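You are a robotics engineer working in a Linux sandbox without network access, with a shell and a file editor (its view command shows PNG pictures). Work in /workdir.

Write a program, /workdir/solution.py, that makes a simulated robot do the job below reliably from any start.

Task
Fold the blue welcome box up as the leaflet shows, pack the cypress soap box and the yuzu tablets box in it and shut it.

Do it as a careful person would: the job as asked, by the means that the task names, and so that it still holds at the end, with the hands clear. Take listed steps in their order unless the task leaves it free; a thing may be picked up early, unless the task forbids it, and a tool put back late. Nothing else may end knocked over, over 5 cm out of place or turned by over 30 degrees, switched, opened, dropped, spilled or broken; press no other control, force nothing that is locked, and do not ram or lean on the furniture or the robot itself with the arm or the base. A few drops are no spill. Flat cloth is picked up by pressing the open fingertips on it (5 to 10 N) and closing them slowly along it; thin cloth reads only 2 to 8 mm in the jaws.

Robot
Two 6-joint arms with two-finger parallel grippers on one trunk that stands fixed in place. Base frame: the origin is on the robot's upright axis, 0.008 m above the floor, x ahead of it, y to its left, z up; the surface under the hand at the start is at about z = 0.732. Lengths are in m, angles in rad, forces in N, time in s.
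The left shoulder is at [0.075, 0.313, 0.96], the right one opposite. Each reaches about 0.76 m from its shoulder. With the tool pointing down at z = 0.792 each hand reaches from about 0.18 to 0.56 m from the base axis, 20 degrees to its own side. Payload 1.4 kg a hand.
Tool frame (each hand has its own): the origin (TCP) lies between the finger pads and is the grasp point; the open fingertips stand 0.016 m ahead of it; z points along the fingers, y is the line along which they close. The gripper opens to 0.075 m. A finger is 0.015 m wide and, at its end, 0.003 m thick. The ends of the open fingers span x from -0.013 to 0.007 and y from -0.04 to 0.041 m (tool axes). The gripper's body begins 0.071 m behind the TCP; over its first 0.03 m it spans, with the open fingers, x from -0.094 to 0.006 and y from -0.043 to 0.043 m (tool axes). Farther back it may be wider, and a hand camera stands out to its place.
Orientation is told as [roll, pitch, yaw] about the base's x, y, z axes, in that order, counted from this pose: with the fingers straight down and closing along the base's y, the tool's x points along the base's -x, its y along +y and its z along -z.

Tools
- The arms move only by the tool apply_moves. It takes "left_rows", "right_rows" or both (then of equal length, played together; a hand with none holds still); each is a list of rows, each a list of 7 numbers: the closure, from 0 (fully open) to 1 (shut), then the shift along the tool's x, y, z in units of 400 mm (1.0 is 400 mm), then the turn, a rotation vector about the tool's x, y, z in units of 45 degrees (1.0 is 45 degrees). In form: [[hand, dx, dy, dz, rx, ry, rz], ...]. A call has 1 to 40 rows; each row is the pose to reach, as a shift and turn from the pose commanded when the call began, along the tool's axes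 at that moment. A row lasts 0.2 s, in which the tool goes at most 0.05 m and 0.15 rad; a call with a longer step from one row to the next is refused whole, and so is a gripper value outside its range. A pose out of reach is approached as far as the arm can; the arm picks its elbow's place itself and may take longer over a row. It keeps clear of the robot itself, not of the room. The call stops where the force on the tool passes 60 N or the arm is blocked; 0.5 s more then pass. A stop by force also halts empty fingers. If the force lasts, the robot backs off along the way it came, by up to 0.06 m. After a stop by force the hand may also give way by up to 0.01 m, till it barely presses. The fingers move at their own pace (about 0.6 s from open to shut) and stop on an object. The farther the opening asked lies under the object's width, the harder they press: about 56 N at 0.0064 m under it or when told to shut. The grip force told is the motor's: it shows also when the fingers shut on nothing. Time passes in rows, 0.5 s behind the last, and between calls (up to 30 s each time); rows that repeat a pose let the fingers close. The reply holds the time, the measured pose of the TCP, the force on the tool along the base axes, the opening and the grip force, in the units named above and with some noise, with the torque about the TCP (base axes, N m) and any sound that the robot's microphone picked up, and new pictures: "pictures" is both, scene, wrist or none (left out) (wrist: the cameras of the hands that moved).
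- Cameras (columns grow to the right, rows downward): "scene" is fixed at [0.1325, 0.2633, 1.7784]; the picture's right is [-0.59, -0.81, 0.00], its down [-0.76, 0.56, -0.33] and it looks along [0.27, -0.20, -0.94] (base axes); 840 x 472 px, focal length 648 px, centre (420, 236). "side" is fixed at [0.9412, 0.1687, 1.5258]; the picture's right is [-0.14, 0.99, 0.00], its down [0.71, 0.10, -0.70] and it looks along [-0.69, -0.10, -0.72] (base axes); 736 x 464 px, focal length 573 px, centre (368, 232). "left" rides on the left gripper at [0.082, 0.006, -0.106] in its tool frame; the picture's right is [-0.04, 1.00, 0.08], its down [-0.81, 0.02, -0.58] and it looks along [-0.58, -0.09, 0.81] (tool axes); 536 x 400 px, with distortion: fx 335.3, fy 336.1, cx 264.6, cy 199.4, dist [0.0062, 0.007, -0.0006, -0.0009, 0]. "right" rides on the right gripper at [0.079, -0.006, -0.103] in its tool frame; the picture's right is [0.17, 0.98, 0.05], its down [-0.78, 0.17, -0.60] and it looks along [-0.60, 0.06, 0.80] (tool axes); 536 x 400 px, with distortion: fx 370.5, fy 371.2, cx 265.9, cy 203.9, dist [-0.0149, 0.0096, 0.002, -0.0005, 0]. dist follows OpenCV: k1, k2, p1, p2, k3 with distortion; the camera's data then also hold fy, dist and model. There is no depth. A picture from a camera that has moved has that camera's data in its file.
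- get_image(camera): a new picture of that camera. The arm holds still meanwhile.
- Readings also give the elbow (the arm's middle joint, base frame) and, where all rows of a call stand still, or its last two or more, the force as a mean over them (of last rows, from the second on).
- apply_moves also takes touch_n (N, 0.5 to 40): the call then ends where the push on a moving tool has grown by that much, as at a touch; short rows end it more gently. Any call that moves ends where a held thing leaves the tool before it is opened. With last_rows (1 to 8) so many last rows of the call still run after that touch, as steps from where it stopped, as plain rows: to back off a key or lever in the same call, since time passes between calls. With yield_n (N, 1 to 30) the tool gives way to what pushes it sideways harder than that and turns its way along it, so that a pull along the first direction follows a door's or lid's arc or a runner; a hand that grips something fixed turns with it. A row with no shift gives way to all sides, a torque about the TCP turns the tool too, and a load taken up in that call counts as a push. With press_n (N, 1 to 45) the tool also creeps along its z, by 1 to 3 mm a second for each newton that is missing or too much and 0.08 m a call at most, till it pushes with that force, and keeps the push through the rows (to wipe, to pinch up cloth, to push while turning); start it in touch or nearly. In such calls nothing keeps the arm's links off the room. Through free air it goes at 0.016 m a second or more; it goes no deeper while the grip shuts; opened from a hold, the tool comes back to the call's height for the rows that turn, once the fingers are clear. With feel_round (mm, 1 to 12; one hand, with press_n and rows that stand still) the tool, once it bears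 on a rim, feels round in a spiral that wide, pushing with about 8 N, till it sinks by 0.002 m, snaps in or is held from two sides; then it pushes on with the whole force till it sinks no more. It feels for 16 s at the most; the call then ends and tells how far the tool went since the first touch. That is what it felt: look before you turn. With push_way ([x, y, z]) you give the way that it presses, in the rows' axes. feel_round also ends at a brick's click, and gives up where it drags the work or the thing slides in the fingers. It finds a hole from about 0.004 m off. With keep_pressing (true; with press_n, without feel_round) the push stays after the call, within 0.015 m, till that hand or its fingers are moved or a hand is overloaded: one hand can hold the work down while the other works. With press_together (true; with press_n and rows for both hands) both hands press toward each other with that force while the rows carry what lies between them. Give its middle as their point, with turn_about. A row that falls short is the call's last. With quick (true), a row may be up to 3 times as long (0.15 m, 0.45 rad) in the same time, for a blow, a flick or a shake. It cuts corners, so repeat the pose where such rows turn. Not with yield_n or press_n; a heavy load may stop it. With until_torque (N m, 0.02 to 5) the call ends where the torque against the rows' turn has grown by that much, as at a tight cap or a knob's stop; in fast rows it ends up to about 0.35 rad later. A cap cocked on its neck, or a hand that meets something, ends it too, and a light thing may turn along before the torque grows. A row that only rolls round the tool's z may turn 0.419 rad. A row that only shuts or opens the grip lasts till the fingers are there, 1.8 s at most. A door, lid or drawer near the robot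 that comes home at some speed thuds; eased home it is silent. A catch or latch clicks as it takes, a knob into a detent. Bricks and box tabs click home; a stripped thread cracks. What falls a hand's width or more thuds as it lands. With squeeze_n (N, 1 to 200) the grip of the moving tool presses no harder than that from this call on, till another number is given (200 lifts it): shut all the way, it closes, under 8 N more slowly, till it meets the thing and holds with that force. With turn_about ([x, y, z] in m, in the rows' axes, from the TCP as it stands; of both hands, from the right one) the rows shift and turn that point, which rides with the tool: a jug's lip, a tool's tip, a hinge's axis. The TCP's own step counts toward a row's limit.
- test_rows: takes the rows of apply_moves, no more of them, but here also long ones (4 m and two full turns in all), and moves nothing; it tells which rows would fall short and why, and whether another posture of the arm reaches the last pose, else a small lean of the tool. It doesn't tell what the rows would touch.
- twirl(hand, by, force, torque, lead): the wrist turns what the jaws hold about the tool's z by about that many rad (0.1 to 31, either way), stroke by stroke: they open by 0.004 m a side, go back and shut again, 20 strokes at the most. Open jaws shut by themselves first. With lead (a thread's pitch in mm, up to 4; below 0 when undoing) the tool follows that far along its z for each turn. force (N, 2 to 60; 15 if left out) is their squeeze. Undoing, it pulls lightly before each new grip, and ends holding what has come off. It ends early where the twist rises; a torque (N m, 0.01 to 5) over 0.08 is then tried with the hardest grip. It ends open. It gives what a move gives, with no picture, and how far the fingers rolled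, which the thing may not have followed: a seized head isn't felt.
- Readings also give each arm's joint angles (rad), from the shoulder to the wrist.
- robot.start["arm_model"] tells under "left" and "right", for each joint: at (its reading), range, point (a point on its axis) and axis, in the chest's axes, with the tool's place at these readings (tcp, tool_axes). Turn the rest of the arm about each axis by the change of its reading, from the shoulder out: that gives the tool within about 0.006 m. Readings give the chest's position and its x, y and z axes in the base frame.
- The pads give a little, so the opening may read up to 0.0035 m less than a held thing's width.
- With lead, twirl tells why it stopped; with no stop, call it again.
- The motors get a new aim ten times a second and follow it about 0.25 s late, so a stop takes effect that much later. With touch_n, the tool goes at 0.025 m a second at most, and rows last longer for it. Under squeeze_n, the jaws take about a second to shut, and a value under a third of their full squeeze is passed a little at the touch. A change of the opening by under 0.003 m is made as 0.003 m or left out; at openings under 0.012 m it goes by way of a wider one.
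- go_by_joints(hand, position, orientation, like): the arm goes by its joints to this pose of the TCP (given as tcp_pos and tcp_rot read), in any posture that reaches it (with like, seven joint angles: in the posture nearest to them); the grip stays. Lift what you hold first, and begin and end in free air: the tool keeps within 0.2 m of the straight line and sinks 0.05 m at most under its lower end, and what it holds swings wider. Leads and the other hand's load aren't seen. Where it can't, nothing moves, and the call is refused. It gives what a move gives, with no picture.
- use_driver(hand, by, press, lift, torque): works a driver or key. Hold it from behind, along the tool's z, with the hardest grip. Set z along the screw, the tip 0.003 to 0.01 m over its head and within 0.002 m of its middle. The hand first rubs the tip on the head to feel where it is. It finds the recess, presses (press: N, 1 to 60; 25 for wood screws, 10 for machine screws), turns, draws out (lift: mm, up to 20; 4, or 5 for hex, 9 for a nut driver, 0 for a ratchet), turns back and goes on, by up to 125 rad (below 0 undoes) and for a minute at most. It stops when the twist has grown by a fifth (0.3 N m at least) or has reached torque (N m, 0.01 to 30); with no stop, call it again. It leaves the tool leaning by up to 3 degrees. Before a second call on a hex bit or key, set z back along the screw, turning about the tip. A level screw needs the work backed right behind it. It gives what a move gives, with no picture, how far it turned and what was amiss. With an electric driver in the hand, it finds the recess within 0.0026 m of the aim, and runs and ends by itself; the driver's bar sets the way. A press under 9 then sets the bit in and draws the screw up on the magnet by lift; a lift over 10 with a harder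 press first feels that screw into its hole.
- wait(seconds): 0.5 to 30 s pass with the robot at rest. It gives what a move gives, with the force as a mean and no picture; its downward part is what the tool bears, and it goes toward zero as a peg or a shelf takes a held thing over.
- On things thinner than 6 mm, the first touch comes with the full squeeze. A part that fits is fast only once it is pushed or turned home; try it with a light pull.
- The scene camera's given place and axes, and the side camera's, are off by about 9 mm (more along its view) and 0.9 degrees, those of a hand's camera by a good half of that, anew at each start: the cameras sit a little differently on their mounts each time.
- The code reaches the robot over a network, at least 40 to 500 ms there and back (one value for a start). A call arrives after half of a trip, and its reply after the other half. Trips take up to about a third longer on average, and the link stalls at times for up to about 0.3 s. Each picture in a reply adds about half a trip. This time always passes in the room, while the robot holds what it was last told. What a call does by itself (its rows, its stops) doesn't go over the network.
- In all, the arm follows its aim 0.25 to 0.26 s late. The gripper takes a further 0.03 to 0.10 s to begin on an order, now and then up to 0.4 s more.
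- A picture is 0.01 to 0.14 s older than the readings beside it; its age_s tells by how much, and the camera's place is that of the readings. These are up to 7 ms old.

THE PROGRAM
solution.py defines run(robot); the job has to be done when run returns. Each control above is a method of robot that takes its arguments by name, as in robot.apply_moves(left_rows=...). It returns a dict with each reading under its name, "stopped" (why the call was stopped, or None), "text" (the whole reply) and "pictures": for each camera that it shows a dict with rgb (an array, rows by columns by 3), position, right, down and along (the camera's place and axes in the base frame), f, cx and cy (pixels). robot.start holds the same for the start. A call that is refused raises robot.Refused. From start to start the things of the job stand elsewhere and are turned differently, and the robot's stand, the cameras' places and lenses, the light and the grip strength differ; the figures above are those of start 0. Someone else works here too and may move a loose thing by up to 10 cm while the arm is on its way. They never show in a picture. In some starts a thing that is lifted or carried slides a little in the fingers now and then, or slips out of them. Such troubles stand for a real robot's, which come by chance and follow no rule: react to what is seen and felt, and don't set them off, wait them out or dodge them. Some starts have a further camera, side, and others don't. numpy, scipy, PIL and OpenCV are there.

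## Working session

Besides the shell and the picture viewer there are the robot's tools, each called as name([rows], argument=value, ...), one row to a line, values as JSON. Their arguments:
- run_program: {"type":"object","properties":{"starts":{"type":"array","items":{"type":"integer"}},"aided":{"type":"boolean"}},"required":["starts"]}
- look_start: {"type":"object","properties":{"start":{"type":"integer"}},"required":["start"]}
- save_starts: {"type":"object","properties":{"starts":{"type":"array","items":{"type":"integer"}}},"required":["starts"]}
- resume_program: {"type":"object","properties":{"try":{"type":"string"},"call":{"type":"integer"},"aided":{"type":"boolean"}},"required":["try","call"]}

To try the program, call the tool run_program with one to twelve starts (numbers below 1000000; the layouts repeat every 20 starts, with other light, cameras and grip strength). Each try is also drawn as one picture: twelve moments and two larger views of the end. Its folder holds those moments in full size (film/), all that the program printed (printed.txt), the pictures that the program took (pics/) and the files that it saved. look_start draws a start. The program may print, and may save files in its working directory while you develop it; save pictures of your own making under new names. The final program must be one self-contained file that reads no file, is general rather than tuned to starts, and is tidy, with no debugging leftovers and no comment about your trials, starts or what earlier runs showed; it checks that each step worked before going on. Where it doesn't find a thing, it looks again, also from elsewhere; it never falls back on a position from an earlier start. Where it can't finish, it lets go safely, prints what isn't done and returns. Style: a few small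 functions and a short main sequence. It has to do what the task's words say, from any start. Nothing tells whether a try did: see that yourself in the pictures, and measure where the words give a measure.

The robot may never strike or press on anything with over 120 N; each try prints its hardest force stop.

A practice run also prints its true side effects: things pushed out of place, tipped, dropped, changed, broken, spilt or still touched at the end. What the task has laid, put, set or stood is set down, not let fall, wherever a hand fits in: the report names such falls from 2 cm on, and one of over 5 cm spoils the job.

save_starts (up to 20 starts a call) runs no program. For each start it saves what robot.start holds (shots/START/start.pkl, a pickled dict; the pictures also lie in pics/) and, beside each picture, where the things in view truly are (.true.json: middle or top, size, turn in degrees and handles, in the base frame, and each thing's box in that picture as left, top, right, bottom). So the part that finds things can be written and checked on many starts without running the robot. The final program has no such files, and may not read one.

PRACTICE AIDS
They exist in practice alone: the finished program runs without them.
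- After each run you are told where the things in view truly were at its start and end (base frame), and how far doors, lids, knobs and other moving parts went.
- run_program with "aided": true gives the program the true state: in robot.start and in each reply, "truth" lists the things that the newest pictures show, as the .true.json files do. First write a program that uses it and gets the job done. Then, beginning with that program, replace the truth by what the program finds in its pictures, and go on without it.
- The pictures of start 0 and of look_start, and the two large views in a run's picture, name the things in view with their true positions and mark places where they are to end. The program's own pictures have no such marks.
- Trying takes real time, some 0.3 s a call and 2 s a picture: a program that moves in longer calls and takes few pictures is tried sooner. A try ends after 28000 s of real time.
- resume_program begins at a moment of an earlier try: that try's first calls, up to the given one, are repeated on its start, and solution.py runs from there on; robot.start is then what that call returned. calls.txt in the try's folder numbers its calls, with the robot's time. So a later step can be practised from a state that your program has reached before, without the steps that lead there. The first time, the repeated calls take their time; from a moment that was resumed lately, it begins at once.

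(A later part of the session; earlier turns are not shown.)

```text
truly, at the start (base frame, m): blue welcome box middle [0.377, -0.097, 0.743], turned -82.0 degrees; cypress soap box middle [0.551, -0.262, 0.751], turned -16.0 degrees; blue welcome box inside top [0.381, -0.097, 0.745], turned -82.0 degrees; yuzu tablets box middle [0.511, 0.309, 0.75], turned 84.0 degrees; blue welcome box right inner wall middle [0.403, -0.282, 0.743], turned to -0.0 degrees (shut 90.0, open 0.0); blue welcome box right front ear middle [0.315, -0.22, 0.743], turned to -0.0 degrees (shut 90.0, open 0.0); blue welcome box right wall top middle [0.399, -0.251, 0.743], turned to -0.0 degrees (shut 90.0, open 0.0); blue welcome box right outer wall middle [0.394, -0.219, 0.743], turned to -0.0 degrees (shut 90.0, open 0.0); blue pyjama top middle [0.573, 0.609, 0.776], its own corners (two of the hem, then the upper outer ends) [[0.615, 0.517, 0.745], [0.608, 0.609, 0.743], [0.637, 0.685, 0.746], [0.482, 0.565, 0.743]], the middle of its top edge [0.522, 0.699, 0.752], 23% lying open; blue welcome box left inner wall middle [0.352, 0.087, 0.743], turned to -0.0 degrees (shut 90.0, open 0.0); blue welcome box right back ear middle [0.471, -0.198, 0.743], turned to 0.0 degrees (shut 90.0, open 0.0)
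truly, at the end (base frame, m): blue welcome box middle [0.392, 0.005, 0.743], turned -93.0 degrees; cypress soap box middle [0.404, 0.008, 0.754], turned 88.0 degrees; blue welcome box inside top [0.396, 0.005, 0.745], turned -93.0 degrees; yuzu tablets box middle [0.404, 0.0, 0.771], turned -91.0 degrees; blue welcome box right wall top middle [0.388, -0.085, 0.801], turned to 91.7 degrees (shut 90.0, open 0.0); blue welcome box left wall top middle [0.396, 0.095, 0.801], turned to 92.8 degrees (shut 90.0, open 0.0); blue welcome box left front ear middle [0.367, 0.096, 0.771], turned to 89.4 degrees (shut 90.0, open 0.0); blue welcome box right outer wall middle [0.387, -0.089, 0.773], turned to 89.5 degrees (shut 90.0, open 0.0); blue welcome box right inner wall middle [0.388, -0.081, 0.773], turned to 87.6 degrees (shut 90.0, open 0.0); blue welcome box right lid wing middle [0.389, -0.076, 0.778], turned to 92.3 degrees (shut 90.0, open 0.0); blue welcome box left outer wall middle [0.396, 0.098, 0.773], turned to 89.5 degrees (shut 90.0, open 0.0); blue welcome box left inner wall middle [0.396, 0.091, 0.773], turned to 86.5 degrees (shut 90.0, open 0.0); blue welcome box left lid wing middle [0.397, 0.086, 0.778], turned to 91.6 degrees (shut 90.0, open 0.0); blue welcome box right back ear middle [0.416, -0.087, 0.77], turned to 89.5 degrees (shut 90.0, open 0.0); blue welcome box left back ear middle [0.425, 0.093, 0.77], turned to 89.5 degrees (shut 90.0, open 0.0); blue welcome box front wall middle [0.34, 0.007, 0.772], turned to 89.2 degrees (shut 90.0, open 0.0)
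truly, parts that move: blue welcome box right inner wall turns from 90 (shut) to 0 (open) degrees: -0 at the start, -0 to 111.3 on the way, 87.6 at the end; blue welcome box right front ear turns from 90 (shut) to 0 (open) degrees: -0 at the start, -33.4 to 154.6 on the way, 89.4 at the end; blue welcome box right wall top turns from 90 (shut) to 0 (open) degrees: -0 at the start, -0.5 to 94.1 on the way, 91.7 at the end; blue welcome box right outer wall turns from 90 (shut) to 0 (open) degrees: -0 at the start, -3.2 to 90.4 on the way, 89.5 at the end; blue welcome box left inner wall turns from 90 (shut) to 0 (open) degrees: -0 at the start, -0 to 109.7 on the way, 86.5 at the end; blue welcome box right back ear turns from 90 (shut) to 0 (open) degrees: 0 at the start, -16.1 to 143.5 on the way, 89.5 at the end; blue welcome box left back ear turns from 90 (shut) to 0 (open) degrees: 0 at the start, -16.1 to 145.4 on the way, 89.5 at the end; blue welcome box left wall top turns from 90 (shut) to 0 (open) degrees: -0 at the start, -0 to 99.6 on the way, 92.8 at the end
DONE 1639 s

start 37: the program ran to its end; ended at 646 s after 306 calls; force stops 0; side effects: none; picture: runs/066_start37/film.png
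truly, at the start (base frame, m): blue welcome box middle [0.319, -0.067, 0.743], turned -101.0 degrees; cypress soap box middle [0.576, -0.334, 0.75], turned 0.0 degrees; blue welcome box inside top [0.323, -0.068, 0.744], turned -101.0 degrees; yuzu tablets box middle [0.492, 0.277, 0.75], turned 167.0 degrees; blue welcome box left wall top middle [0.347, 0.085, 0.743], turned to -0.0 degrees (shut 90.0, open 0.0); blue welcome box left outer wall middle [0.341, 0.054, 0.743], turned to -0.0 degrees (shut 90.0, open 0.0); blue welcome box left inner wall middle [0.353, 0.116, 0.743], turned to -0.0 degrees (shut 90.0, open 0.0); blue welcome box left front ear middle [0.262, 0.058, 0.743], turned to -0.0 degrees (shut 90.0, open 0.0); blue welcome box left back ear middle [0.417, 0.029, 0.743], turned to 0.0 degrees (shut 90.0, open 0.0); blue welcome box front wall middle [0.24, -0.052, 0.743], turned to 0.0 degrees (shut 90.0, open 0.0); blue welcome box back wall middle [0.398, -0.081, 0.743], turned to -0.0 degrees (shut 90.0, open 0.0); blue welcome box left lid wing middle [0.495, 0.005, 0.743], turned to 0.0 degrees (shut 90.0, open 0.0); blue welcome box lid middle [0.476, -0.096, 0.743], turned to -0.0 degrees (shut 90.0, open 0.0); blue welcome box right front ear middle [0.221, -0.163, 0.743], turned to -0.0 degrees (shut 90.0, open 0.0); blue welcome box right outer wall middle [0.297, -0.187, 0.743], turned to -0.0 degrees (shut 90.0, open 0.0); blue welcome box right back ear middle [0.376, -0.192, 0.743], turned to 0.0 degrees (shut 90.0, open 0.0)
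truly, at the end (base frame, m): blue welcome box middle [0.411, 0.028, 0.743], turned -107.0 degrees; cypress soap box middle [0.576, -0.334, 0.75], turned 0.0 degrees; blue welcome box inside top [0.415, 0.027, 0.744], turned -107.0 degrees; yuzu tablets box middle [0.492, 0.277, 0.75], turned 167.0 degrees; blue welcome box left front ear middle [0.393, 0.151, 0.77], turned to 1.4 degrees (shut 90.0, open 0.0); blue welcome box right inner wall middle [0.355, -0.15, 0.743], turned to 0.4 degrees (shut 90.0, open 0.0); blue welcome box right wall top middle [0.365, -0.12, 0.743], turned to -0.4 degrees (shut 90.0, open 0.0); blue welcome box right front ear middle [0.325, -0.063, 0.77], turned to -1.0 degrees (shut 90.0, open 0.0); blue welcome box right lid wing middle [0.455, -0.094, 0.848], turned to -0.0 degrees (shut 90.0, open 0.0); blue welcome box right outer wall middle [0.375, -0.089, 0.743], turned to 0.0 degrees (shut 90.0, open 0.0); blue welcome box front wall middle [0.359, 0.044, 0.771], turned to 82.8 degrees (shut 90.0, open 0.0); blue welcome box right back ear middle [0.433, -0.097, 0.769], turned to -1.0 degrees (shut 90.0, open 0.0); blue welcome box left wall top middle [0.458, 0.176, 0.743], turned to -0.0 degrees (shut 90.0, open 0.0); blue welcome box left inner wall middle [0.467, 0.206, 0.743], turned to 0.0 degrees (shut 90.0, open 0.0); blue welcome box left outer wall middle [0.448, 0.145, 0.743], turned to 0.0 degrees (shut 90.0, open 0.0); blue welcome box left back ear middle [0.476, 0.11, 0.774], turned to 69.8 degrees (shut 90.0, open 0.0)
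truly, parts that move: blue welcome box left wall top turns from 90 (shut) to 0 (open) degrees: -0 at the start, -0 to 0.2 on the way, -0 at the end; blue welcome box left outer wall turns from 90 (shut) to 0 (open) degrees: -0 at the start, -0 to 0.9 on the way, 0 at the end; blue welcome box left inner wall turns from 90 (shut) to 0 (open) degrees: -0 at the start, -0 to -0 on the way, 0 at the end; blue welcome box left front ear turns from 90 (shut) to 0 (open) degrees: -0 at the start, -6.9 to 1.4 on the way, 1.4 at the end; blue welcome box left back ear turns from 90 (shut) to 0 (open) degrees: 0 at the start, -6.6 to 142.6 on the way, 69.8 at the end; blue welcome box front wall turns from 90 (shut) to 0 (open) degrees: 0 at the start, 0 to 140.8 on the way, 82.8 at the end; blue welcome box back wall turns from 90 (shut) to 0 (open) degrees: -0 at the start, -0 to 140.5 on the way, 76.1 at the end; blue welcome box left lid wing turns from 90 (shut) to 0 (open) degrees: 0 at the start, 0 to 7 on the way, 1.3 at the end
FAILED the box does not slide into place 954 s

start 38: the program ran to its end; ended at 632 s after 293 calls; force stops 0; side effects: none; picture: runs/066_start38/film.png
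truly, at the start (base frame, m): blue welcome box middle [0.359, -0.02, 0.742], turned -105.0 degrees; cypress soap box middle [0.588, -0.226, 0.75], turned 120.0 degrees; blue welcome box inside top [0.363, -0.021, 0.744], turned -105.0 degrees; yuzu tablets box middle [0.354, 0.377, 0.749], turned 50.0 degrees; blue welcome box left inner wall middle [0.408, 0.16, 0.742], turned to -0.0 degrees (shut 90.0, open 0.0); blue welcome box left wall top middle [0.4, 0.13, 0.742], turned to -0.0 degrees (shut 90.0, open 0.0); blue welcome box left front ear middle [0.312, 0.109, 0.742], turned to -0.0 degrees (shut 90.0, open 0.0); blue welcome box left outer wall middle [0.391, 0.099, 0.742], turned to -0.0 degrees (shut 90.0, open 0.0); blue welcome box left back ear middle [0.465, 0.068, 0.742], turned to 0.0 degrees (shut 90.0, open 0.0); blue welcome box front wall middle [0.282, 0.001, 0.742], turned to 0.0 degrees (shut 90.0, open 0.0); blue welcome box left lid wing middle [0.54, 0.039, 0.742], turned to 0.0 degrees (shut 90.0, open 0.0); blue welcome box back wall middle [0.437, -0.04, 0.742], turned to -0.0 degrees (shut 90.0, open 0.0); blue welcome box right inner wall middle [0.311, -0.2, 0.742], turned to -0.0 degrees (shut 90.0, open 0.0); welcome box leaflet middle [0.684, 0.233, 0.873], turned -87.0 degrees; blue welcome box lid middle [0.513, -0.061, 0.742], turned to -0.0 degrees (shut 90.0, open 0.0); blue welcome box right wall top middle [0.319, -0.169, 0.742], turned to -0.0 degrees (shut 90.0, open 0.0)
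truly, at the end (base frame, m): blue welcome box middle [0.383, 0.021, 0.742], turned -91.0 degrees; cypress soap box middle [0.588, -0.226, 0.75], turned 120.0 degrees; blue welcome box inside top [0.387, 0.021, 0.744], turned -91.0 degrees; yuzu tablets box middle [0.354, 0.377, 0.749], turned 50.0 degrees; blue welcome box right lid wing middle [0.434, -0.082, 0.851], turned to 0.2 degrees (shut 90.0, open 0.0); blue welcome box right back ear middle [0.411, -0.069, 0.77], turned to 89.4 degrees (shut 90.0, open 0.0); blue welcome box right wall top middle [0.382, -0.069, 0.8], turned to 92.4 degrees (shut 90.0, open 0.0); blue welcome box right outer wall middle [0.382, -0.072, 0.772], turned to 89.5 degrees (shut 90.0, open 0.0); blue welcome box right inner wall middle [0.382, -0.065, 0.772], turned to 86.9 degrees (shut 90.0, open 0.0); blue welcome box lid middle [0.435, 0.021, 0.85], turned to 0.8 degrees (shut 90.0, open 0.0); blue welcome box tuck flap middle [0.436, 0.021, 0.925], turned to -1.4 degrees (shut 90.0, open 0.0); blue welcome box back wall middle [0.435, 0.021, 0.771], turned to 89.2 degrees (shut 90.0, open 0.0); blue pyjama top middle [0.414, 0.667, 0.775], its own corners (two of the hem, then the upper outer ends) [[0.469, 0.582, 0.744], [0.449, 0.672, 0.742], [0.466, 0.752, 0.745], [0.33, 0.61, 0.742]], the middle of its top edge [0.35, 0.748, 0.751], 23% lying open; blue welcome box front wall middle [0.331, 0.022, 0.771], turned to 89.3 degrees (shut 90.0, open 0.0); blue welcome box left lid wing middle [0.436, 0.124, 0.851], turned to 1.3 degrees (shut 90.0, open 0.0); blue welcome box left back ear middle [0.414, 0.111, 0.77], turned to 89.4 degrees (shut 90.0, open 0.0)
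truly, parts that move: blue welcome box left inner wall turns from 90 (shut) to 0 (open) degrees: -0 at the start, -0 to 110.3 on the way, 87.2 at the end; blue welcome box left wall top turns from 90 (shut) to 0 (open) degrees: -0 at the start, -0 to 99.5 on the way, 92.1 at the end; blue welcome box left front ear turns from 90 (shut) to 0 (open) degrees: -0 at the start, -10.1 to 152.1 on the way, 89.4 at the end; blue welcome box left outer wall turns from 90 (shut) to 0 (open) degrees: -0 at the start, -0 to 90.4 on the way, 89.5 at the end; blue welcome box left back ear turns from 90 (shut) to 0 (open) degrees: 0 at the start, -18.6 to 143 on the way, 89.4 at the end; blue welcome box front wall turns from 90 (shut) to 0 (open) degrees: 0 at the start, 0 to 141.3 on the way, 89.3 at the end; blue welcome box left lid wing turns from 90 (shut) to 0 (open) degrees: 0 at the start, 0 to 7.4 on the way, 1.3 at the end; blue welcome box back wall turns from 90 (shut) to 0 (open) degrees: -0 at the start, -0 to 144.8 on the way, 89.2 at the end
FAILED a pose is out of the right hand's reach 1023 s

start 39: the program ran to its end; ended at 540 s after 245 calls; force stops 0; side effects: none; picture: runs/066_start39/film.png
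truly, at the start (base frame, m): blue welcome box middle [0.393, -0.129, 0.746], turned -89.0 degrees; cypress soap box middle [0.512, -0.379, 0.754], turned 177.0 degrees; blue welcome box inside top [0.397, -0.129, 0.747], turned -89.0 degrees; yuzu tablets box middle [0.454, 0.212, 0.752], turned 118.0 degrees; blue pyjama top middle [0.562, 0.562, 0.778], its own corners (two of the hem, then the upper outer ends) [[0.6, 0.467, 0.748], [0.597, 0.559, 0.746], [0.629, 0.635, 0.748], [0.469, 0.521, 0.746]], the middle of its top edge [0.516, 0.654, 0.755], 23% lying open; blue welcome box right inner wall middle [0.397, -0.315, 0.746], turned to -0.0 degrees (shut 90.0, open 0.0); blue welcome box right front ear middle [0.316, -0.243, 0.746], turned to -0.0 degrees (shut 90.0, open 0.0); blue welcome box right wall top middle [0.396, -0.284, 0.746], turned to -0.0 degrees (shut 90.0, open 0.0); blue welcome box right outer wall middle [0.396, -0.252, 0.746], turned to -0.0 degrees (shut 90.0, open 0.0); blue welcome box left inner wall middle [0.39, 0.057, 0.746], turned to -0.0 degrees (shut 90.0, open 0.0); blue welcome box left wall top middle [0.39, 0.026, 0.746], turned to -0.0 degrees (shut 90.0, open 0.0); blue welcome box right back ear middle [0.475, -0.24, 0.746], turned to 0.0 degrees (shut 90.0, open 0.0)
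truly, at the end (base frame, m): blue welcome box middle [0.387, -0.009, 0.746], turned -91.0 degrees; cypress soap box middle [0.512, -0.379, 0.754], turned 177.0 degrees; blue welcome box inside top [0.391, -0.009, 0.747], turned -91.0 degrees; yuzu tablets box middle [0.457, 0.266, 0.752], turned -178.0 degrees; blue welcome box right front ear middle [0.351, -0.096, 0.778], turned to 95.5 degrees (shut 90.0, open 0.0); blue welcome box right inner wall middle [0.385, -0.195, 0.746], turned to 0.4 degrees (shut 90.0, open 0.0); blue welcome box left inner wall middle [0.389, 0.177, 0.746], turned to 0.0 degrees (shut 90.0, open 0.0); blue welcome box left front ear middle [0.352, 0.087, 0.778], turned to 75.6 degrees (shut 90.0, open 0.0); blue welcome box right wall top middle [0.385, -0.164, 0.746], turned to -0.5 degrees (shut 90.0, open 0.0); blue welcome box left wall top middle [0.389, 0.146, 0.746], turned to -0.0 degrees (shut 90.0, open 0.0); blue welcome box right outer wall middle [0.386, -0.132, 0.746], turned to 0.0 degrees (shut 90.0, open 0.0); blue welcome box right lid wing middle [0.465, -0.113, 0.851], turned to 0.2 degrees (shut 90.0, open 0.0); blue welcome box left outer wall middle [0.389, 0.113, 0.746], turned to 0.0 degrees (shut 90.0, open 0.0); blue welcome box left lid wing middle [0.467, 0.093, 0.851], turned to 1.4 degrees (shut 90.0, open 0.0); blue welcome box right back ear middle [0.423, -0.102, 0.778], turned to 83.8 degrees (shut 90.0, open 0.0); blue welcome box left back ear middle [0.425, 0.083, 0.778], turned to 83.4 degrees (shut 90.0, open 0.0)
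truly, parts that move: blue welcome box right inner wall turns from 90 (shut) to 0 (open) degrees: -0 at the start, -0.1 to 0.6 on the way, 0.4 at the end; blue welcome box right front ear turns from 90 (shut) to 0 (open) degrees: -0 at the start, -19.8 to 159.9 on the way, 95.5 at the end; blue welcome box right wall top turns from 90 (shut) to 0 (open) degrees: -0 at the start, -0.6 to -0 on the way, -0.5 at the end; blue welcome box right outer wall turns from 90 (shut) to 0 (open) degrees: -0 at the start, -0.2 to 0.2 on the way, 0 at the end; blue welcome box left inner wall turns from 90 (shut) to 0 (open) degrees: -0 at the start, -0 to -0 on the way, 0 at the end; blue welcome box left wall top turns from 90 (shut) to 0 (open) degrees: -0 at the start, -0 to 0.1 on the way, -0 at the end; blue welcome box right back ear turns from 90 (shut) to 0 (open) degrees: 0 at the start, -18.7 to 146.3 on the way, 83.8 at the end; blue welcome box left outer wall turns from 90 (shut) to 0 (open) degrees: -0 at the start, -0 to 0.7 on the way, 0 at the end
FAILED the right front ear flap stays at only -2 degrees 828 s
```

```bash
cd /workdir; python3 dev/sum.py 066
```

```text
066_start20 set_aside pry=17 slide pry=14 121:pry=21 back=78 slide front=86 press=85 ear=84 ear=87 ear=86 [219 e0,-1,-1 rbe86-41] 219:ear=89 ear=87 roll=93 seat=93 roll=89 seat=92 put_in put_in wing=92 wing=92 close_lid=91 [439 DONE]
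066_start21 slide pry=18 slide pry=18 back=77 slide front=84 press=84 ear=82 ear=91 ear=88 slide ear=89 roll=70 seat=70 278:seat=70 285:seat=70 292:seat=70 299:seat=70 [306 FAILED the tab of the right side has not clicked home]
066_start22 set_aside slide 104:slide pry=18 pry=14 back=77 front=87 press=87 ear=84 ear=86 ear=84 ear=87 [227 e0,0,1 lfe69+19] roll=78 [233 e0,0,0 lfe69+19] [243 e-1,0,1 lfe69+19] [261 e0,-1,1 lfe69+20] seat=93 [268 e0,0,1 lfe69+22] roll=27 [274 e0,0,1 lfe69+20] [282 e0,-2,1 lfe70+18 lo0+14] [289 TROUBLE the side wall does not close up] [294 e0,-1,1 lo0+14] 294:roll=84 [308 e-1,0,0 lo49-36] seat=93 put_in put_in [366 TROUBLE a small box is no longer where it was] 377:put_in wing=92 wing=91 close_lid=92 [467 DONE]
066_start23 [59 spot 1.33@485,374 e-2,1,0 | 0.58@396,-206 e-1,-2,1] set_aside slide pry=18 slide pry=16 back=78 slide front=86 press=87 ear=85 ear=87 ear=85 ear=87 roll=91 seat=92 roll=81 [295 e1,0,0 lo70-36] seat=93 put_in put_in [353 TROUBLE a small box is no longer where it was] 364:put_in wing=92 wing=91 close_lid=92 [454 DONE]
066_start29 slide pry=18 slide pry=14 back=78 slide front=86 press=85 ear=84 ear=87 ear=86 ear=86 roll=70 seat=70 252:seat=70 259:seat=70 266:seat=70 273:seat=70 [280 FAILED the tab of the right side has not clicked home]
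066_start31 set_aside slide pry=9 115:pry=18 slide pry=12 155:pry=18 back=78 slide front=86 press=84 ear=85 ear=86 ear=86 ear=87 roll=76 seat=93 roll=84 [318 e1,0,0 lo63-33] seat=92 put_in put_in wing=91 wing=92 close_lid=91 [462 DONE]
066_start32 set_aside slide pry=16 slide pry=15 back=78 slide front=85 press=85 ear=84 [208 e1,0,0 lbe84-49] 208:ear=88 ear=88 ear=86 ear=87 roll=82 seat=92 roll=82 [303 e0,1,0 lo32-30] seat=93 put_in put_in wing=91 wing=93 close_lid=91 [447 DONE]
066_start35 set_aside slide pry=18 slide pry=18 back=77 slide front=86 press [197 TROUBLE a pose is out of the left hand's reach] [197 FAILED a pose is out of the left hand's reach]
066_start36 slide pry=15 slide pry=13 122:pry=23 back=16 143:back=15 154:back=77 front=84 [182 e-1,1,0 front84-15] press=89 press=84 ear=83 ear=87 ear=82 ear=89 roll=89 [288 e1,1,0 rbe89-10] seat=92 roll=92 seat=93 put_in put_in wing=92 wing=92 close_lid=92 [454 DONE]
066_start37 slide pry=15 slide pry=14 slide back=77 slide front=83 press=82 ear=69 207:ear=71 slide ear=70 ear=1 slide ear=1 slide [281 TROUBLE a pose is out of the left hand's reach] 286:slide [286 TROUBLE a pose is out of the left hand's reach] 291:slide [291 TROUBLE a pose is out of the left hand's reach] 296:slide [296 TROUBLE a pose is out of the left hand's reach] 301:slide [301 TROUBLE a pose is out of the left hand's reach] [306 FAILED the box does not slide into place]
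066_start38 slide pry=16 slide pry=15 back=78 front=82 press=84 ear=82 ear=87 ear=84 ear=87 roll=85 seat=92 roll=77 seat=92 put_in [292 TROUBLE a pose is out of the right hand's reach] [293 FAILED a pose is out of the right hand's reach]
066_start39 set_aside slide pry=17 slide pry=17 back=77 front=85 press=84 ear=83 ear=89 ear=84 ear=88 [225 e0,1,0 rfe88-91] 225:ear=94 [235 e0,1,0 front78-10 rfe94-96] 235:ear=96 [245 e0,1,0 rfe96-98] [245 FAILED the right front ear flap stays at only -2 degrees]
```

```bash
cd /workdir && wc -l src/*.py && cat src/d_arm.py src/e_rig.py
```

```text
  116 src/a_geo.py
   84 src/b_box.py
  159 src/c_see.py
  131 src/d_arm.py
  216 src/e_rig.py
   73 src/f_items.py
  337 src/g_fold.py
  158 src/h_pack.py
   96 src/i_shut.py
   20 src/z_main.py
 1390 total


# ---------------------------------------------------------------- the arms

TIP = 16.3
OPEN = 75.
MIRROR = np.diag([1., -1., 1., 1.])
JOINTS = [0, 1, 3, 4, 5, 6]
MASSES = np.array([.1, 1.47, .98, .47, .4, .65])  # kg, of the link behind each joint
SAG = np.array([0, .05, .05, .35, .1, 0])  # degrees per N m that the joints' readings miss
PLAY = np.array([0, 0, 0, .12, .1, 0])
STIFFNESS = np.array([80, 80, 80, 30, 15, 15])  # N m per rad
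ERRORS = np.array([2] * 6 + [15] * 3 + [1] * 3 + [3, 3, 6] + [.5] * 3)  # of the joints, the base and the camera's mount
Row = namedtuple('Row', 'q tool tip effort')


class Trouble(Exception):
    """A step has gone wrong."""


class Arm:
    """An arm's kinematics, its calibration and what it was last told."""

    def __init__(self, start, hand):
        model, chest = start['arm_model'][hand], np.array(start['chest position'])
        self.zero, self.range = (np.degrees(model[k])[JOINTS] for k in ('at', 'range'))
        self.points = 1000 * (np.array(model['point'])[JOINTS] + chest)
        self.axes = np.array([a / norm(a) for a in np.array(model['axis'])[JOINTS]])
        self.tool = pose(Rotation.from_matrix(np.array(model['tool_axes']).T).as_matrix(), 1000 * (model['tcp'] + chest))
        self.hand, self.offsets, self.base, self.mount = hand, np.zeros(6), np.eye(4), np.eye(4)
        self.read(start)
        self.settle(self.width)

    def read(self, reply):
        rounded = np.degrees(reply[self.hand + '_joint angles'])[JOINTS]
        self.q = self.inverse(read_pose(reply, self.hand), rounded)[0]
        self.width = 1000 * reply[self.hand + '_gripper_width']

    def settle(self, width):
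        """Takes the measured pose as the commanded one, as the robot does after a stop."""
        self.told = Row(self.q, self.forward(self.q)[0], self.tip(), np.r_[width, 0, 0, 0])

    def fall_short(self, before, miss):
        """Takes the last row back toward the one before, by the distance and the angle that the robot has refused."""
        s = min(1, np.dot(miss, (1, 2)) / (np.dot(gap(before.tool, self.told.tool), (1, 2)) + 1e-6))
        q = self.told.q * (1 - s) + before.q * s
        self.told = self.told._replace(q=q, tool=self.forward(q)[0], tip=between(self.told.tip, before.tip, s))

    def forward(self, q):
        """The tool's pose, and a point and the axis of each joint."""
        m, points, axes = np.eye(4), [], []
        for point, axis, deg in zip(self.points, self.axes, q - self.zero):
            m = m @ about(point, axis, deg)
            points.append(carry(m, point))
            axes.append(m[:3, :3] @ axis)
        return m @ self.tool, np.array(points), np.array(axes)

    def inverse(self, goal, q):
        """The joint angles near q for a pose of the tool, and by how much they miss it."""
        for _ in range(30):
            m, points, axes = self.forward(q)
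            miss = np.r_[goal[:3, 3] - m[:3, 3], 3 * to_vec(goal[:3, :3] @ m[:3, :3].T)]
            if norm(miss) < .02:
                break
            j = np.vstack([np.radians(np.cross(axes, m[:3, 3] - points)).T, 3 * axes.T])
            step = np.linalg.solve(j.T @ j + 1e-3 * np.eye(6), j.T @ miss)
            q = np.clip(q + step * min(1, 25 / np.abs(step).max()), *self.range.T)
        return q, norm(miss)

    def bend(self, q):
        """How far the joints give under the arm's own weight, beyond their readings."""
        tool, p, axes = self.forward(q)
        middles = np.array([p[1], *(p[1:4] + p[2:5]) / 2, p[5], carry(tool, (-44, 0, -85))])
        load = np.array([np.cross(MASSES[j:] @ (middles[j:] - p[j]), (0, 0, -.00981)) @ axes[j] for j in range(6)])
        return SAG * load + PLAY * np.tanh(load / .03)

    def tip(self):
        """The true pose of the point between the fingertips."""
        return self.base @ self.forward(self.q + self.offsets + self.bend(self.q))[0] @ pose(p=(0, 0, TIP))

    def bracket(self, pic):
        """The camera's pose on the tool, as its data give it."""
        return inv(self.forward(self.q)[0]) @ camera_pose(pic)

    def camera(self, pic):
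        return self.tip() @ pose(p=(0, 0, -TIP)) @ self.bracket(pic) @ self.mount

    def command(self, tip, push, q):
        """The joint angles to ask for so that the tip is at that pose and pushes with that force, and the miss."""
        tip = inv(self.base) @ tip
        true, miss = self.inverse(tip @ pose(p=(0, 0, -TIP)), q + self.offsets)
        _, points, axes = self.forward(true)
        torques = np.cross(axes, tip[:3, 3] - points) @ (push @ self.base[:3, :3]) / 1000
        return true - self.offsets - self.bend(true - self.offsets) + torques * (np.degrees(1 / STIFFNESS) + SAG), miss

    def row(self, tip, effort, q):
        q, miss = self.command(tip, effort[1:], q)
        if miss > 60:
            raise Trouble(f'a pose is out of the {self.hand} hand\'s reach')
        return Row(q, self.forward(q)[0], tip, effort)

    def encode(self, row):
        m = inv(self.told.tool) @ row.tool
        return np.r_[np.clip(1 - row.effort[0] / OPEN, 0, 1), m[:3, 3] / 400, to_vec(m[:3, :3]) / 45].tolist()

    def room(self, tip):
        """The margin that a pose of the tip leaves to the joints' limits and to the stand's beam."""
        q, miss = self.command(tip, np.zeros(3), np.array([0., 40, 80, 50, 90, 0]))
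        parts = carry(self.forward(q)[0], [(-44, 0, -78), (90, 0, -118)])
        beam = np.hypot(parts[:, 0] - 145, np.maximum(parts[:, 2] - 880, 0)) - (79, 55)
        return min(*(q - self.range[:, 0]), *(self.range[:, 1] - q), *beam) - miss

    def calibrate(self, sightings, place):
        """Fits the joints' offsets, the base and the camera's mount to pictures of the flat blank."""
        def camera(x, q, bracket):
            return nudge(x[6:12]) @ inv(place) @ self.forward(q + x[:6])[0] @ bracket @ nudge(x[12:])

        def misses(x):
            slips = [(weight, inv(seen) @ camera(x, q, bracket)) for q, bracket, seen, weight in fits]
            return np.concatenate([weight @ np.r_[m[:3, 3], to_vec(m[:3, :3])] for weight, m in slips])

        x, fits = np.zeros(18), []
        for q, bracket, pic in sightings:
            fit = fit_camera(View(pic, place @ camera(x, q, bracket)), place, (1, 4) if len(fits) > 3 else (1, 4, 12))
            if fit:
                spread = .64 * inv(fit[1]) + np.diag([.3] * 3 + [.08] * 3) ** 2
                fits.append((q, bracket, fit[0], np.linalg.cholesky(inv(spread)).T))
                x, _ = solve(misses, ERRORS, 3 if len(fits) > 4 else 100, x)
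        if len(fits) < 6 or np.median(np.abs(misses(x))) > 2:
            return None
        return x[:6], place @ nudge(x[6:12]) @ inv(place), nudge(x[12:])


# ---------------------------------------------------------------- moving and looking

def at(x, y, z, yaw=-90., out=0., back=0., lean=0., swing=0., width=0., spot=(0, 0, 0), push=(0, 0, 0)):
    """A waypoint: the pose that puts a spot near the tip (tool axes) at x, y, z, and the effort (opening and push).

    The hand leans toward its own side by out, toward the robot by back and toward its camera by lean; swing turns the
    leaning hand about the upright."""
    tip = pose(rz(swing) @ ry(-back) @ rx(-out) @ rz(yaw) @ ry(-lean) @ DOWN, (x, y, z)) @ pose(p=np.negative(spot))
    return tip, np.r_[width, push].astype(float)


def shifted(way, *shift):
    return pose(p=shift) @ way[0], way[1]


def pushing(way, *push):
    return way[0], np.r_[way[1][0], push]


def opened(way, width):
    return way[0], np.r_[width, way[1][1:]]


def mirrored(hand, m):
    return m if hand == 'left' else MIRROR @ m @ MIRROR


TABLE = 740.
SHOULDER = np.array([75., 313.])
HOME = pose(p=(380, 0, TABLE))  # where the box is folded
PARK = at(-105, 225, 175, yaw=-60, out=20, width=OPEN)
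AWAY = at(-180, 530, 210, yaw=-30, width=OPEN)


class Rig:
    """The robot with its arms and cameras, and the box as it was last seen."""

    def __init__(self, robot):
        self.robot, self.arms = robot, {hand: Arm(robot.start, hand) for hand in HANDS}
        self.scene = camera_pose(robot.start['pictures']['scene'])
        self.frame, self.place, self.folds, self.heard = HOME, HOME, dict.fromkeys(PANELS, 0.), ''
        self.goal = HOME[0, 3]

    def in_place(self, slack=1):
        """Whether the box lies straight ahead, at the distance that is its goal for now."""
        off = self.place[0, 3] - self.goal, self.place[1, 3], gap(self.place, HOME)[1]
        return np.all(np.abs(off) < np.multiply(slack, (12, 20, 4)))

    def own(self, hand, m):
        """A pose as it is written in that hand's waypoints."""
        return mirrored(hand, inv(self.frame) @ m)

    def here(self, hand):
        """The hand's last waypoint, without its push."""
        told = self.arms[hand].told
        return pushing((self.own(hand, told.tip), told.effort), 0, 0, 0)

    def trail(self, hand):
        """How far the hand has stayed short of its last waypoint."""
        return (self.here(hand)[0] - self.own(hand, self.arms[hand].tip()))[:3, 3]

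    def room(self, hand, way):
        return self.arms[hand].room(self.frame @ mirrored(hand, way[0]))

    def plan(self, ways, step):
        """Rows, each for all hands that move, on straight lines through the waypoints."""
        rows = [{hand: self.arms[hand].told for hand in ways}]
        for i in range(max(map(len, ways.values()))):
            was, goals = rows[-1], {}
            for hand, way in ways.items():
                tip, (width, x, y, z) = way[min(i, len(way) - 1)]
                goals[hand] = self.frame @ mirrored(hand, tip), np.r_[width, self.frame[:3, :3] @ (x, SIDE[hand] * y, z)]
            count = 1 + int(max(max(*np.divide(gap(was[hand].tip, tip), (step, 7)), norm((effort - was[hand].effort)[1:]) / 6)
                                for hand, (tip, effort) in goals.items()))
            for s in np.arange(1, count + 1) / count:
                rows.append({hand: self.arms[hand].row(between(was[hand].tip, tip, s),
                                                       was[hand].effort * (1 - s) + effort * s, rows[-1][hand].q)
                             for hand, (tip, effort) in goals.items()})
        return rows[1:]

    def bridge(self, rows):
        """The rows with more of them between those that lie too far apart for the robot."""
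        out = [{hand: self.arms[hand].told for hand in rows[0]}]
        for row in rows:
            was = out[-1]
            count = 1 + int(max(max(np.divide(gap(was[hand].tool, r.tool), (45, 7.8))) for hand, r in row.items()))
            for s in np.arange(1, count + 1) / count:
                angles = {hand: was[hand].q * (1 - s) + r.q * s for hand, r in row.items()}
                out.append({hand: row[hand]._replace(q=q, tool=self.arms[hand].forward(q)[0]) for hand, q in angles.items()})
        return out[1:]

    def go(self, hand, way, other=None, step=35., hold=0, **options):
        """Moves a hand, and with it the other one, through waypoints and holds the last for so many rows."""
        rows = self.plan({h: w if isinstance(w, list) else [w] for h, w in ((hand, way), (OTHER[hand], other)) if w}, step)
        rows += rows[-1:] * hold
        while rows:
            rows, options = self.play(self.bridge(rows), options), {}

    def play(self, rows, options):
        """Sends one call's worth of rows and gives those that remain."""
        told = {hand: arm.told for hand, arm in self.arms.items()}
        reply = self.robot.apply_moves(**{hand + '_rows': [self.arms[hand].encode(row[hand]) for row in rows[:40]]
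                                          for hand in rows[0]}, **options)
        text, steps = reply['text'], [{**told, **row} for row in [told, *rows]]
        ended = re.search(r'(?:in |\()row (\d+)', text)
        done = int(ended.group(1)) if ended else min(40, len(rows))
        self.heard += ' '.join(re.findall(r'heard.*', text))
        for hand, arm in self.arms.items():
            arm.read(reply)
            arm.told = steps[done][hand]
            short = re.search(hand + r' hand out of reach.*?short by ([\d.]+) m and ([\d.]+) rad', text)
            if reply['stopped']:
                arm.settle(arm.told.effort[0])
            elif short:
                arm.fall_short(steps[done - 1][hand], np.array(short.groups(), float) * (1000, 57.3))
        if reply['stopped'] and 'left the tool' in text:
            return steps[done + 1:] or steps[-1:]
        if reply['stopped'] or ended and any(gap(self.arms[h].told.tip, row.tip)[0] > 15 for h, row in rows[-1].items()):
            raise Trouble(f"a move has ended early ({reply['stopped'] or 'out of reach'})")
        return [] if ended else rows[40:]

    def park(self, way=PARK):
        self.frame = HOME
        self.go('left', way, way, hold=1, squeeze_n=200)
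        for hand, arm in self.arms.items():
            if np.greater(gap(arm.told.tip, arm.tip()), (9, 4)).any():
                arm.settle(OPEN)
                self.go(hand, way, hold=1)

    def retreat(self):
        """Lowers a small box that is still held, lets go and lifts both hands off the work."""
        self.frame, ways = HOME, []
        for hand, arm in self.arms.items():
            if arm.width > arm.told.effort[0] + 35:
                self.go(hand, shifted(self.here(hand), 0, 0, 5 - self.here(hand)[0][2, 3]), step=10)
            slack = self.own(hand, arm.tip()), np.r_[min(OPEN, arm.width + 10), 0, 0, 0]
            ways.append([slack] * 4 + [shifted(slack, 0, 0, max(0, 130 - slack[0][2, 3]))])
        self.go('left', *ways, squeeze_n=200)
        self.park()

    def view(self, camera):
        pic = self.robot.get_image(camera=camera)['pictures'][camera]
        return View(pic, self.scene if camera == 'scene' else self.arms[camera].camera(pic))

    def look(self, *choices, hands=HANDS):
        """Sees where the box is and how it is folded, and makes its frame that of the next moves."""
        views = [self.view(camera) for camera in ('scene', *hands)]
        self.place, self.folds, count = track_box(views, self.place, self.folds, choices)
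        self.frame = self.place
        if count < 80:
            raise Trouble('the box is not to be seen')


def angles(name, low, high, step=3):
    return [{name: deg} for deg in range(low, high + 1, step)]


def find_blank(rig):
    """Finds the flat blank in the scene camera, and that camera's true pose over it."""
    for way in (AWAY, shifted(AWAY, 150, -100, 50), PARK):
        rig.park(way)
        view = rig.view('scene')
        place, score = search_box(view, pose(p=(340, 0, TABLE)), {}, 280, range(-70, 71, 2))
        fit = score > .55 and fit_camera(view, place, [1])
        if fit:
            rig.place, rig.scene = place, place @ fit[0]
            return
    raise Trouble('the flat box is not to be seen')


SURVEY = [(-90, 10, 0, 150), (-90, -20, 20, 90), (-60, 0, -15, 150), (-30, 25, 0, 90), (0, 0, 10, 150), (0, 45, -15, 150),
          (0, -20, -15, 90), (40, 25, 20, 90), (45, 55, -10, 150), (80, 55, 20, 100), (80, 20, 0, 150), (80, 25, 30, 150)]


def survey(rig, hand):
    """Pictures of the blank from a hand's camera at each of SURVEY's yaws, leans and heights."""
    arm, pic, sightings = rig.arms[hand], rig.view(hand).pic, []
    eye = pose(p=(0, 0, -TIP)) @ arm.bracket(pic)

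    def in_view(way):
        uv = project(pic, inv(rig.place) @ HOME @ mirrored(hand, way[0]) @ eye, RIM) / pic['rgb'].shape[1::-1]
        return np.all((uv > .04) & (uv < (.96, .75)), 1).sum()

    for yaw, out, back, z in SURVEY:
        ways = [at(x - HOME[0, 3], y, z, yaw, out, back, width=OPEN)
                for x in range(240, 450, 40) for y in range(-120, 330, 40) if np.hypot(x, y) < 450]
        way = next((w for w in sorted(ways, key=in_view, reverse=True) if rig.room(hand, w) > 8), None)
        if way:
            rig.go(hand, way, hold=2)
            pic = rig.view(hand).pic
            sightings.append((arm.q + arm.bend(arm.q), arm.bracket(pic), pic))
    rig.go(hand, [at(-60, 250, 190, yaw=20, width=OPEN), AWAY])
    return sightings


def calibrate(rig):
    """Finds the blank and measures both arms' errors against it."""
    for _ in range(3):
        find_blank(rig)
        fits = {hand: arm.calibrate(survey(rig, hand), rig.place) for hand, arm in rig.arms.items()}
        now = track_box([rig.view('scene')], rig.place, {}, [])[0]
        if all(fits.values()) and gap(now, rig.place)[0] < 2:
            break
    else:
        raise Trouble('the arms could not be measured against the box')
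    for hand, arm in rig.arms.items():
        arm.offsets, arm.base, arm.mount = fits[hand]
    tip = HOME @ at(-60, 0, 50)[0]
    read = [arm.row(mirrored(hand, tip), np.zeros(4), arm.q).tool[:2, 3] for hand, arm in rig.arms.items()]
    centred = pose(p=(*np.mean(read, 0) - tip[:2, 3], 0))
    rig.place, rig.scene = centred @ rig.place, centred @ rig.scene
    for arm in rig.arms.values():
        arm.base = centred @ arm.base
        arm.told = arm.told._replace(tip=arm.tip())
```

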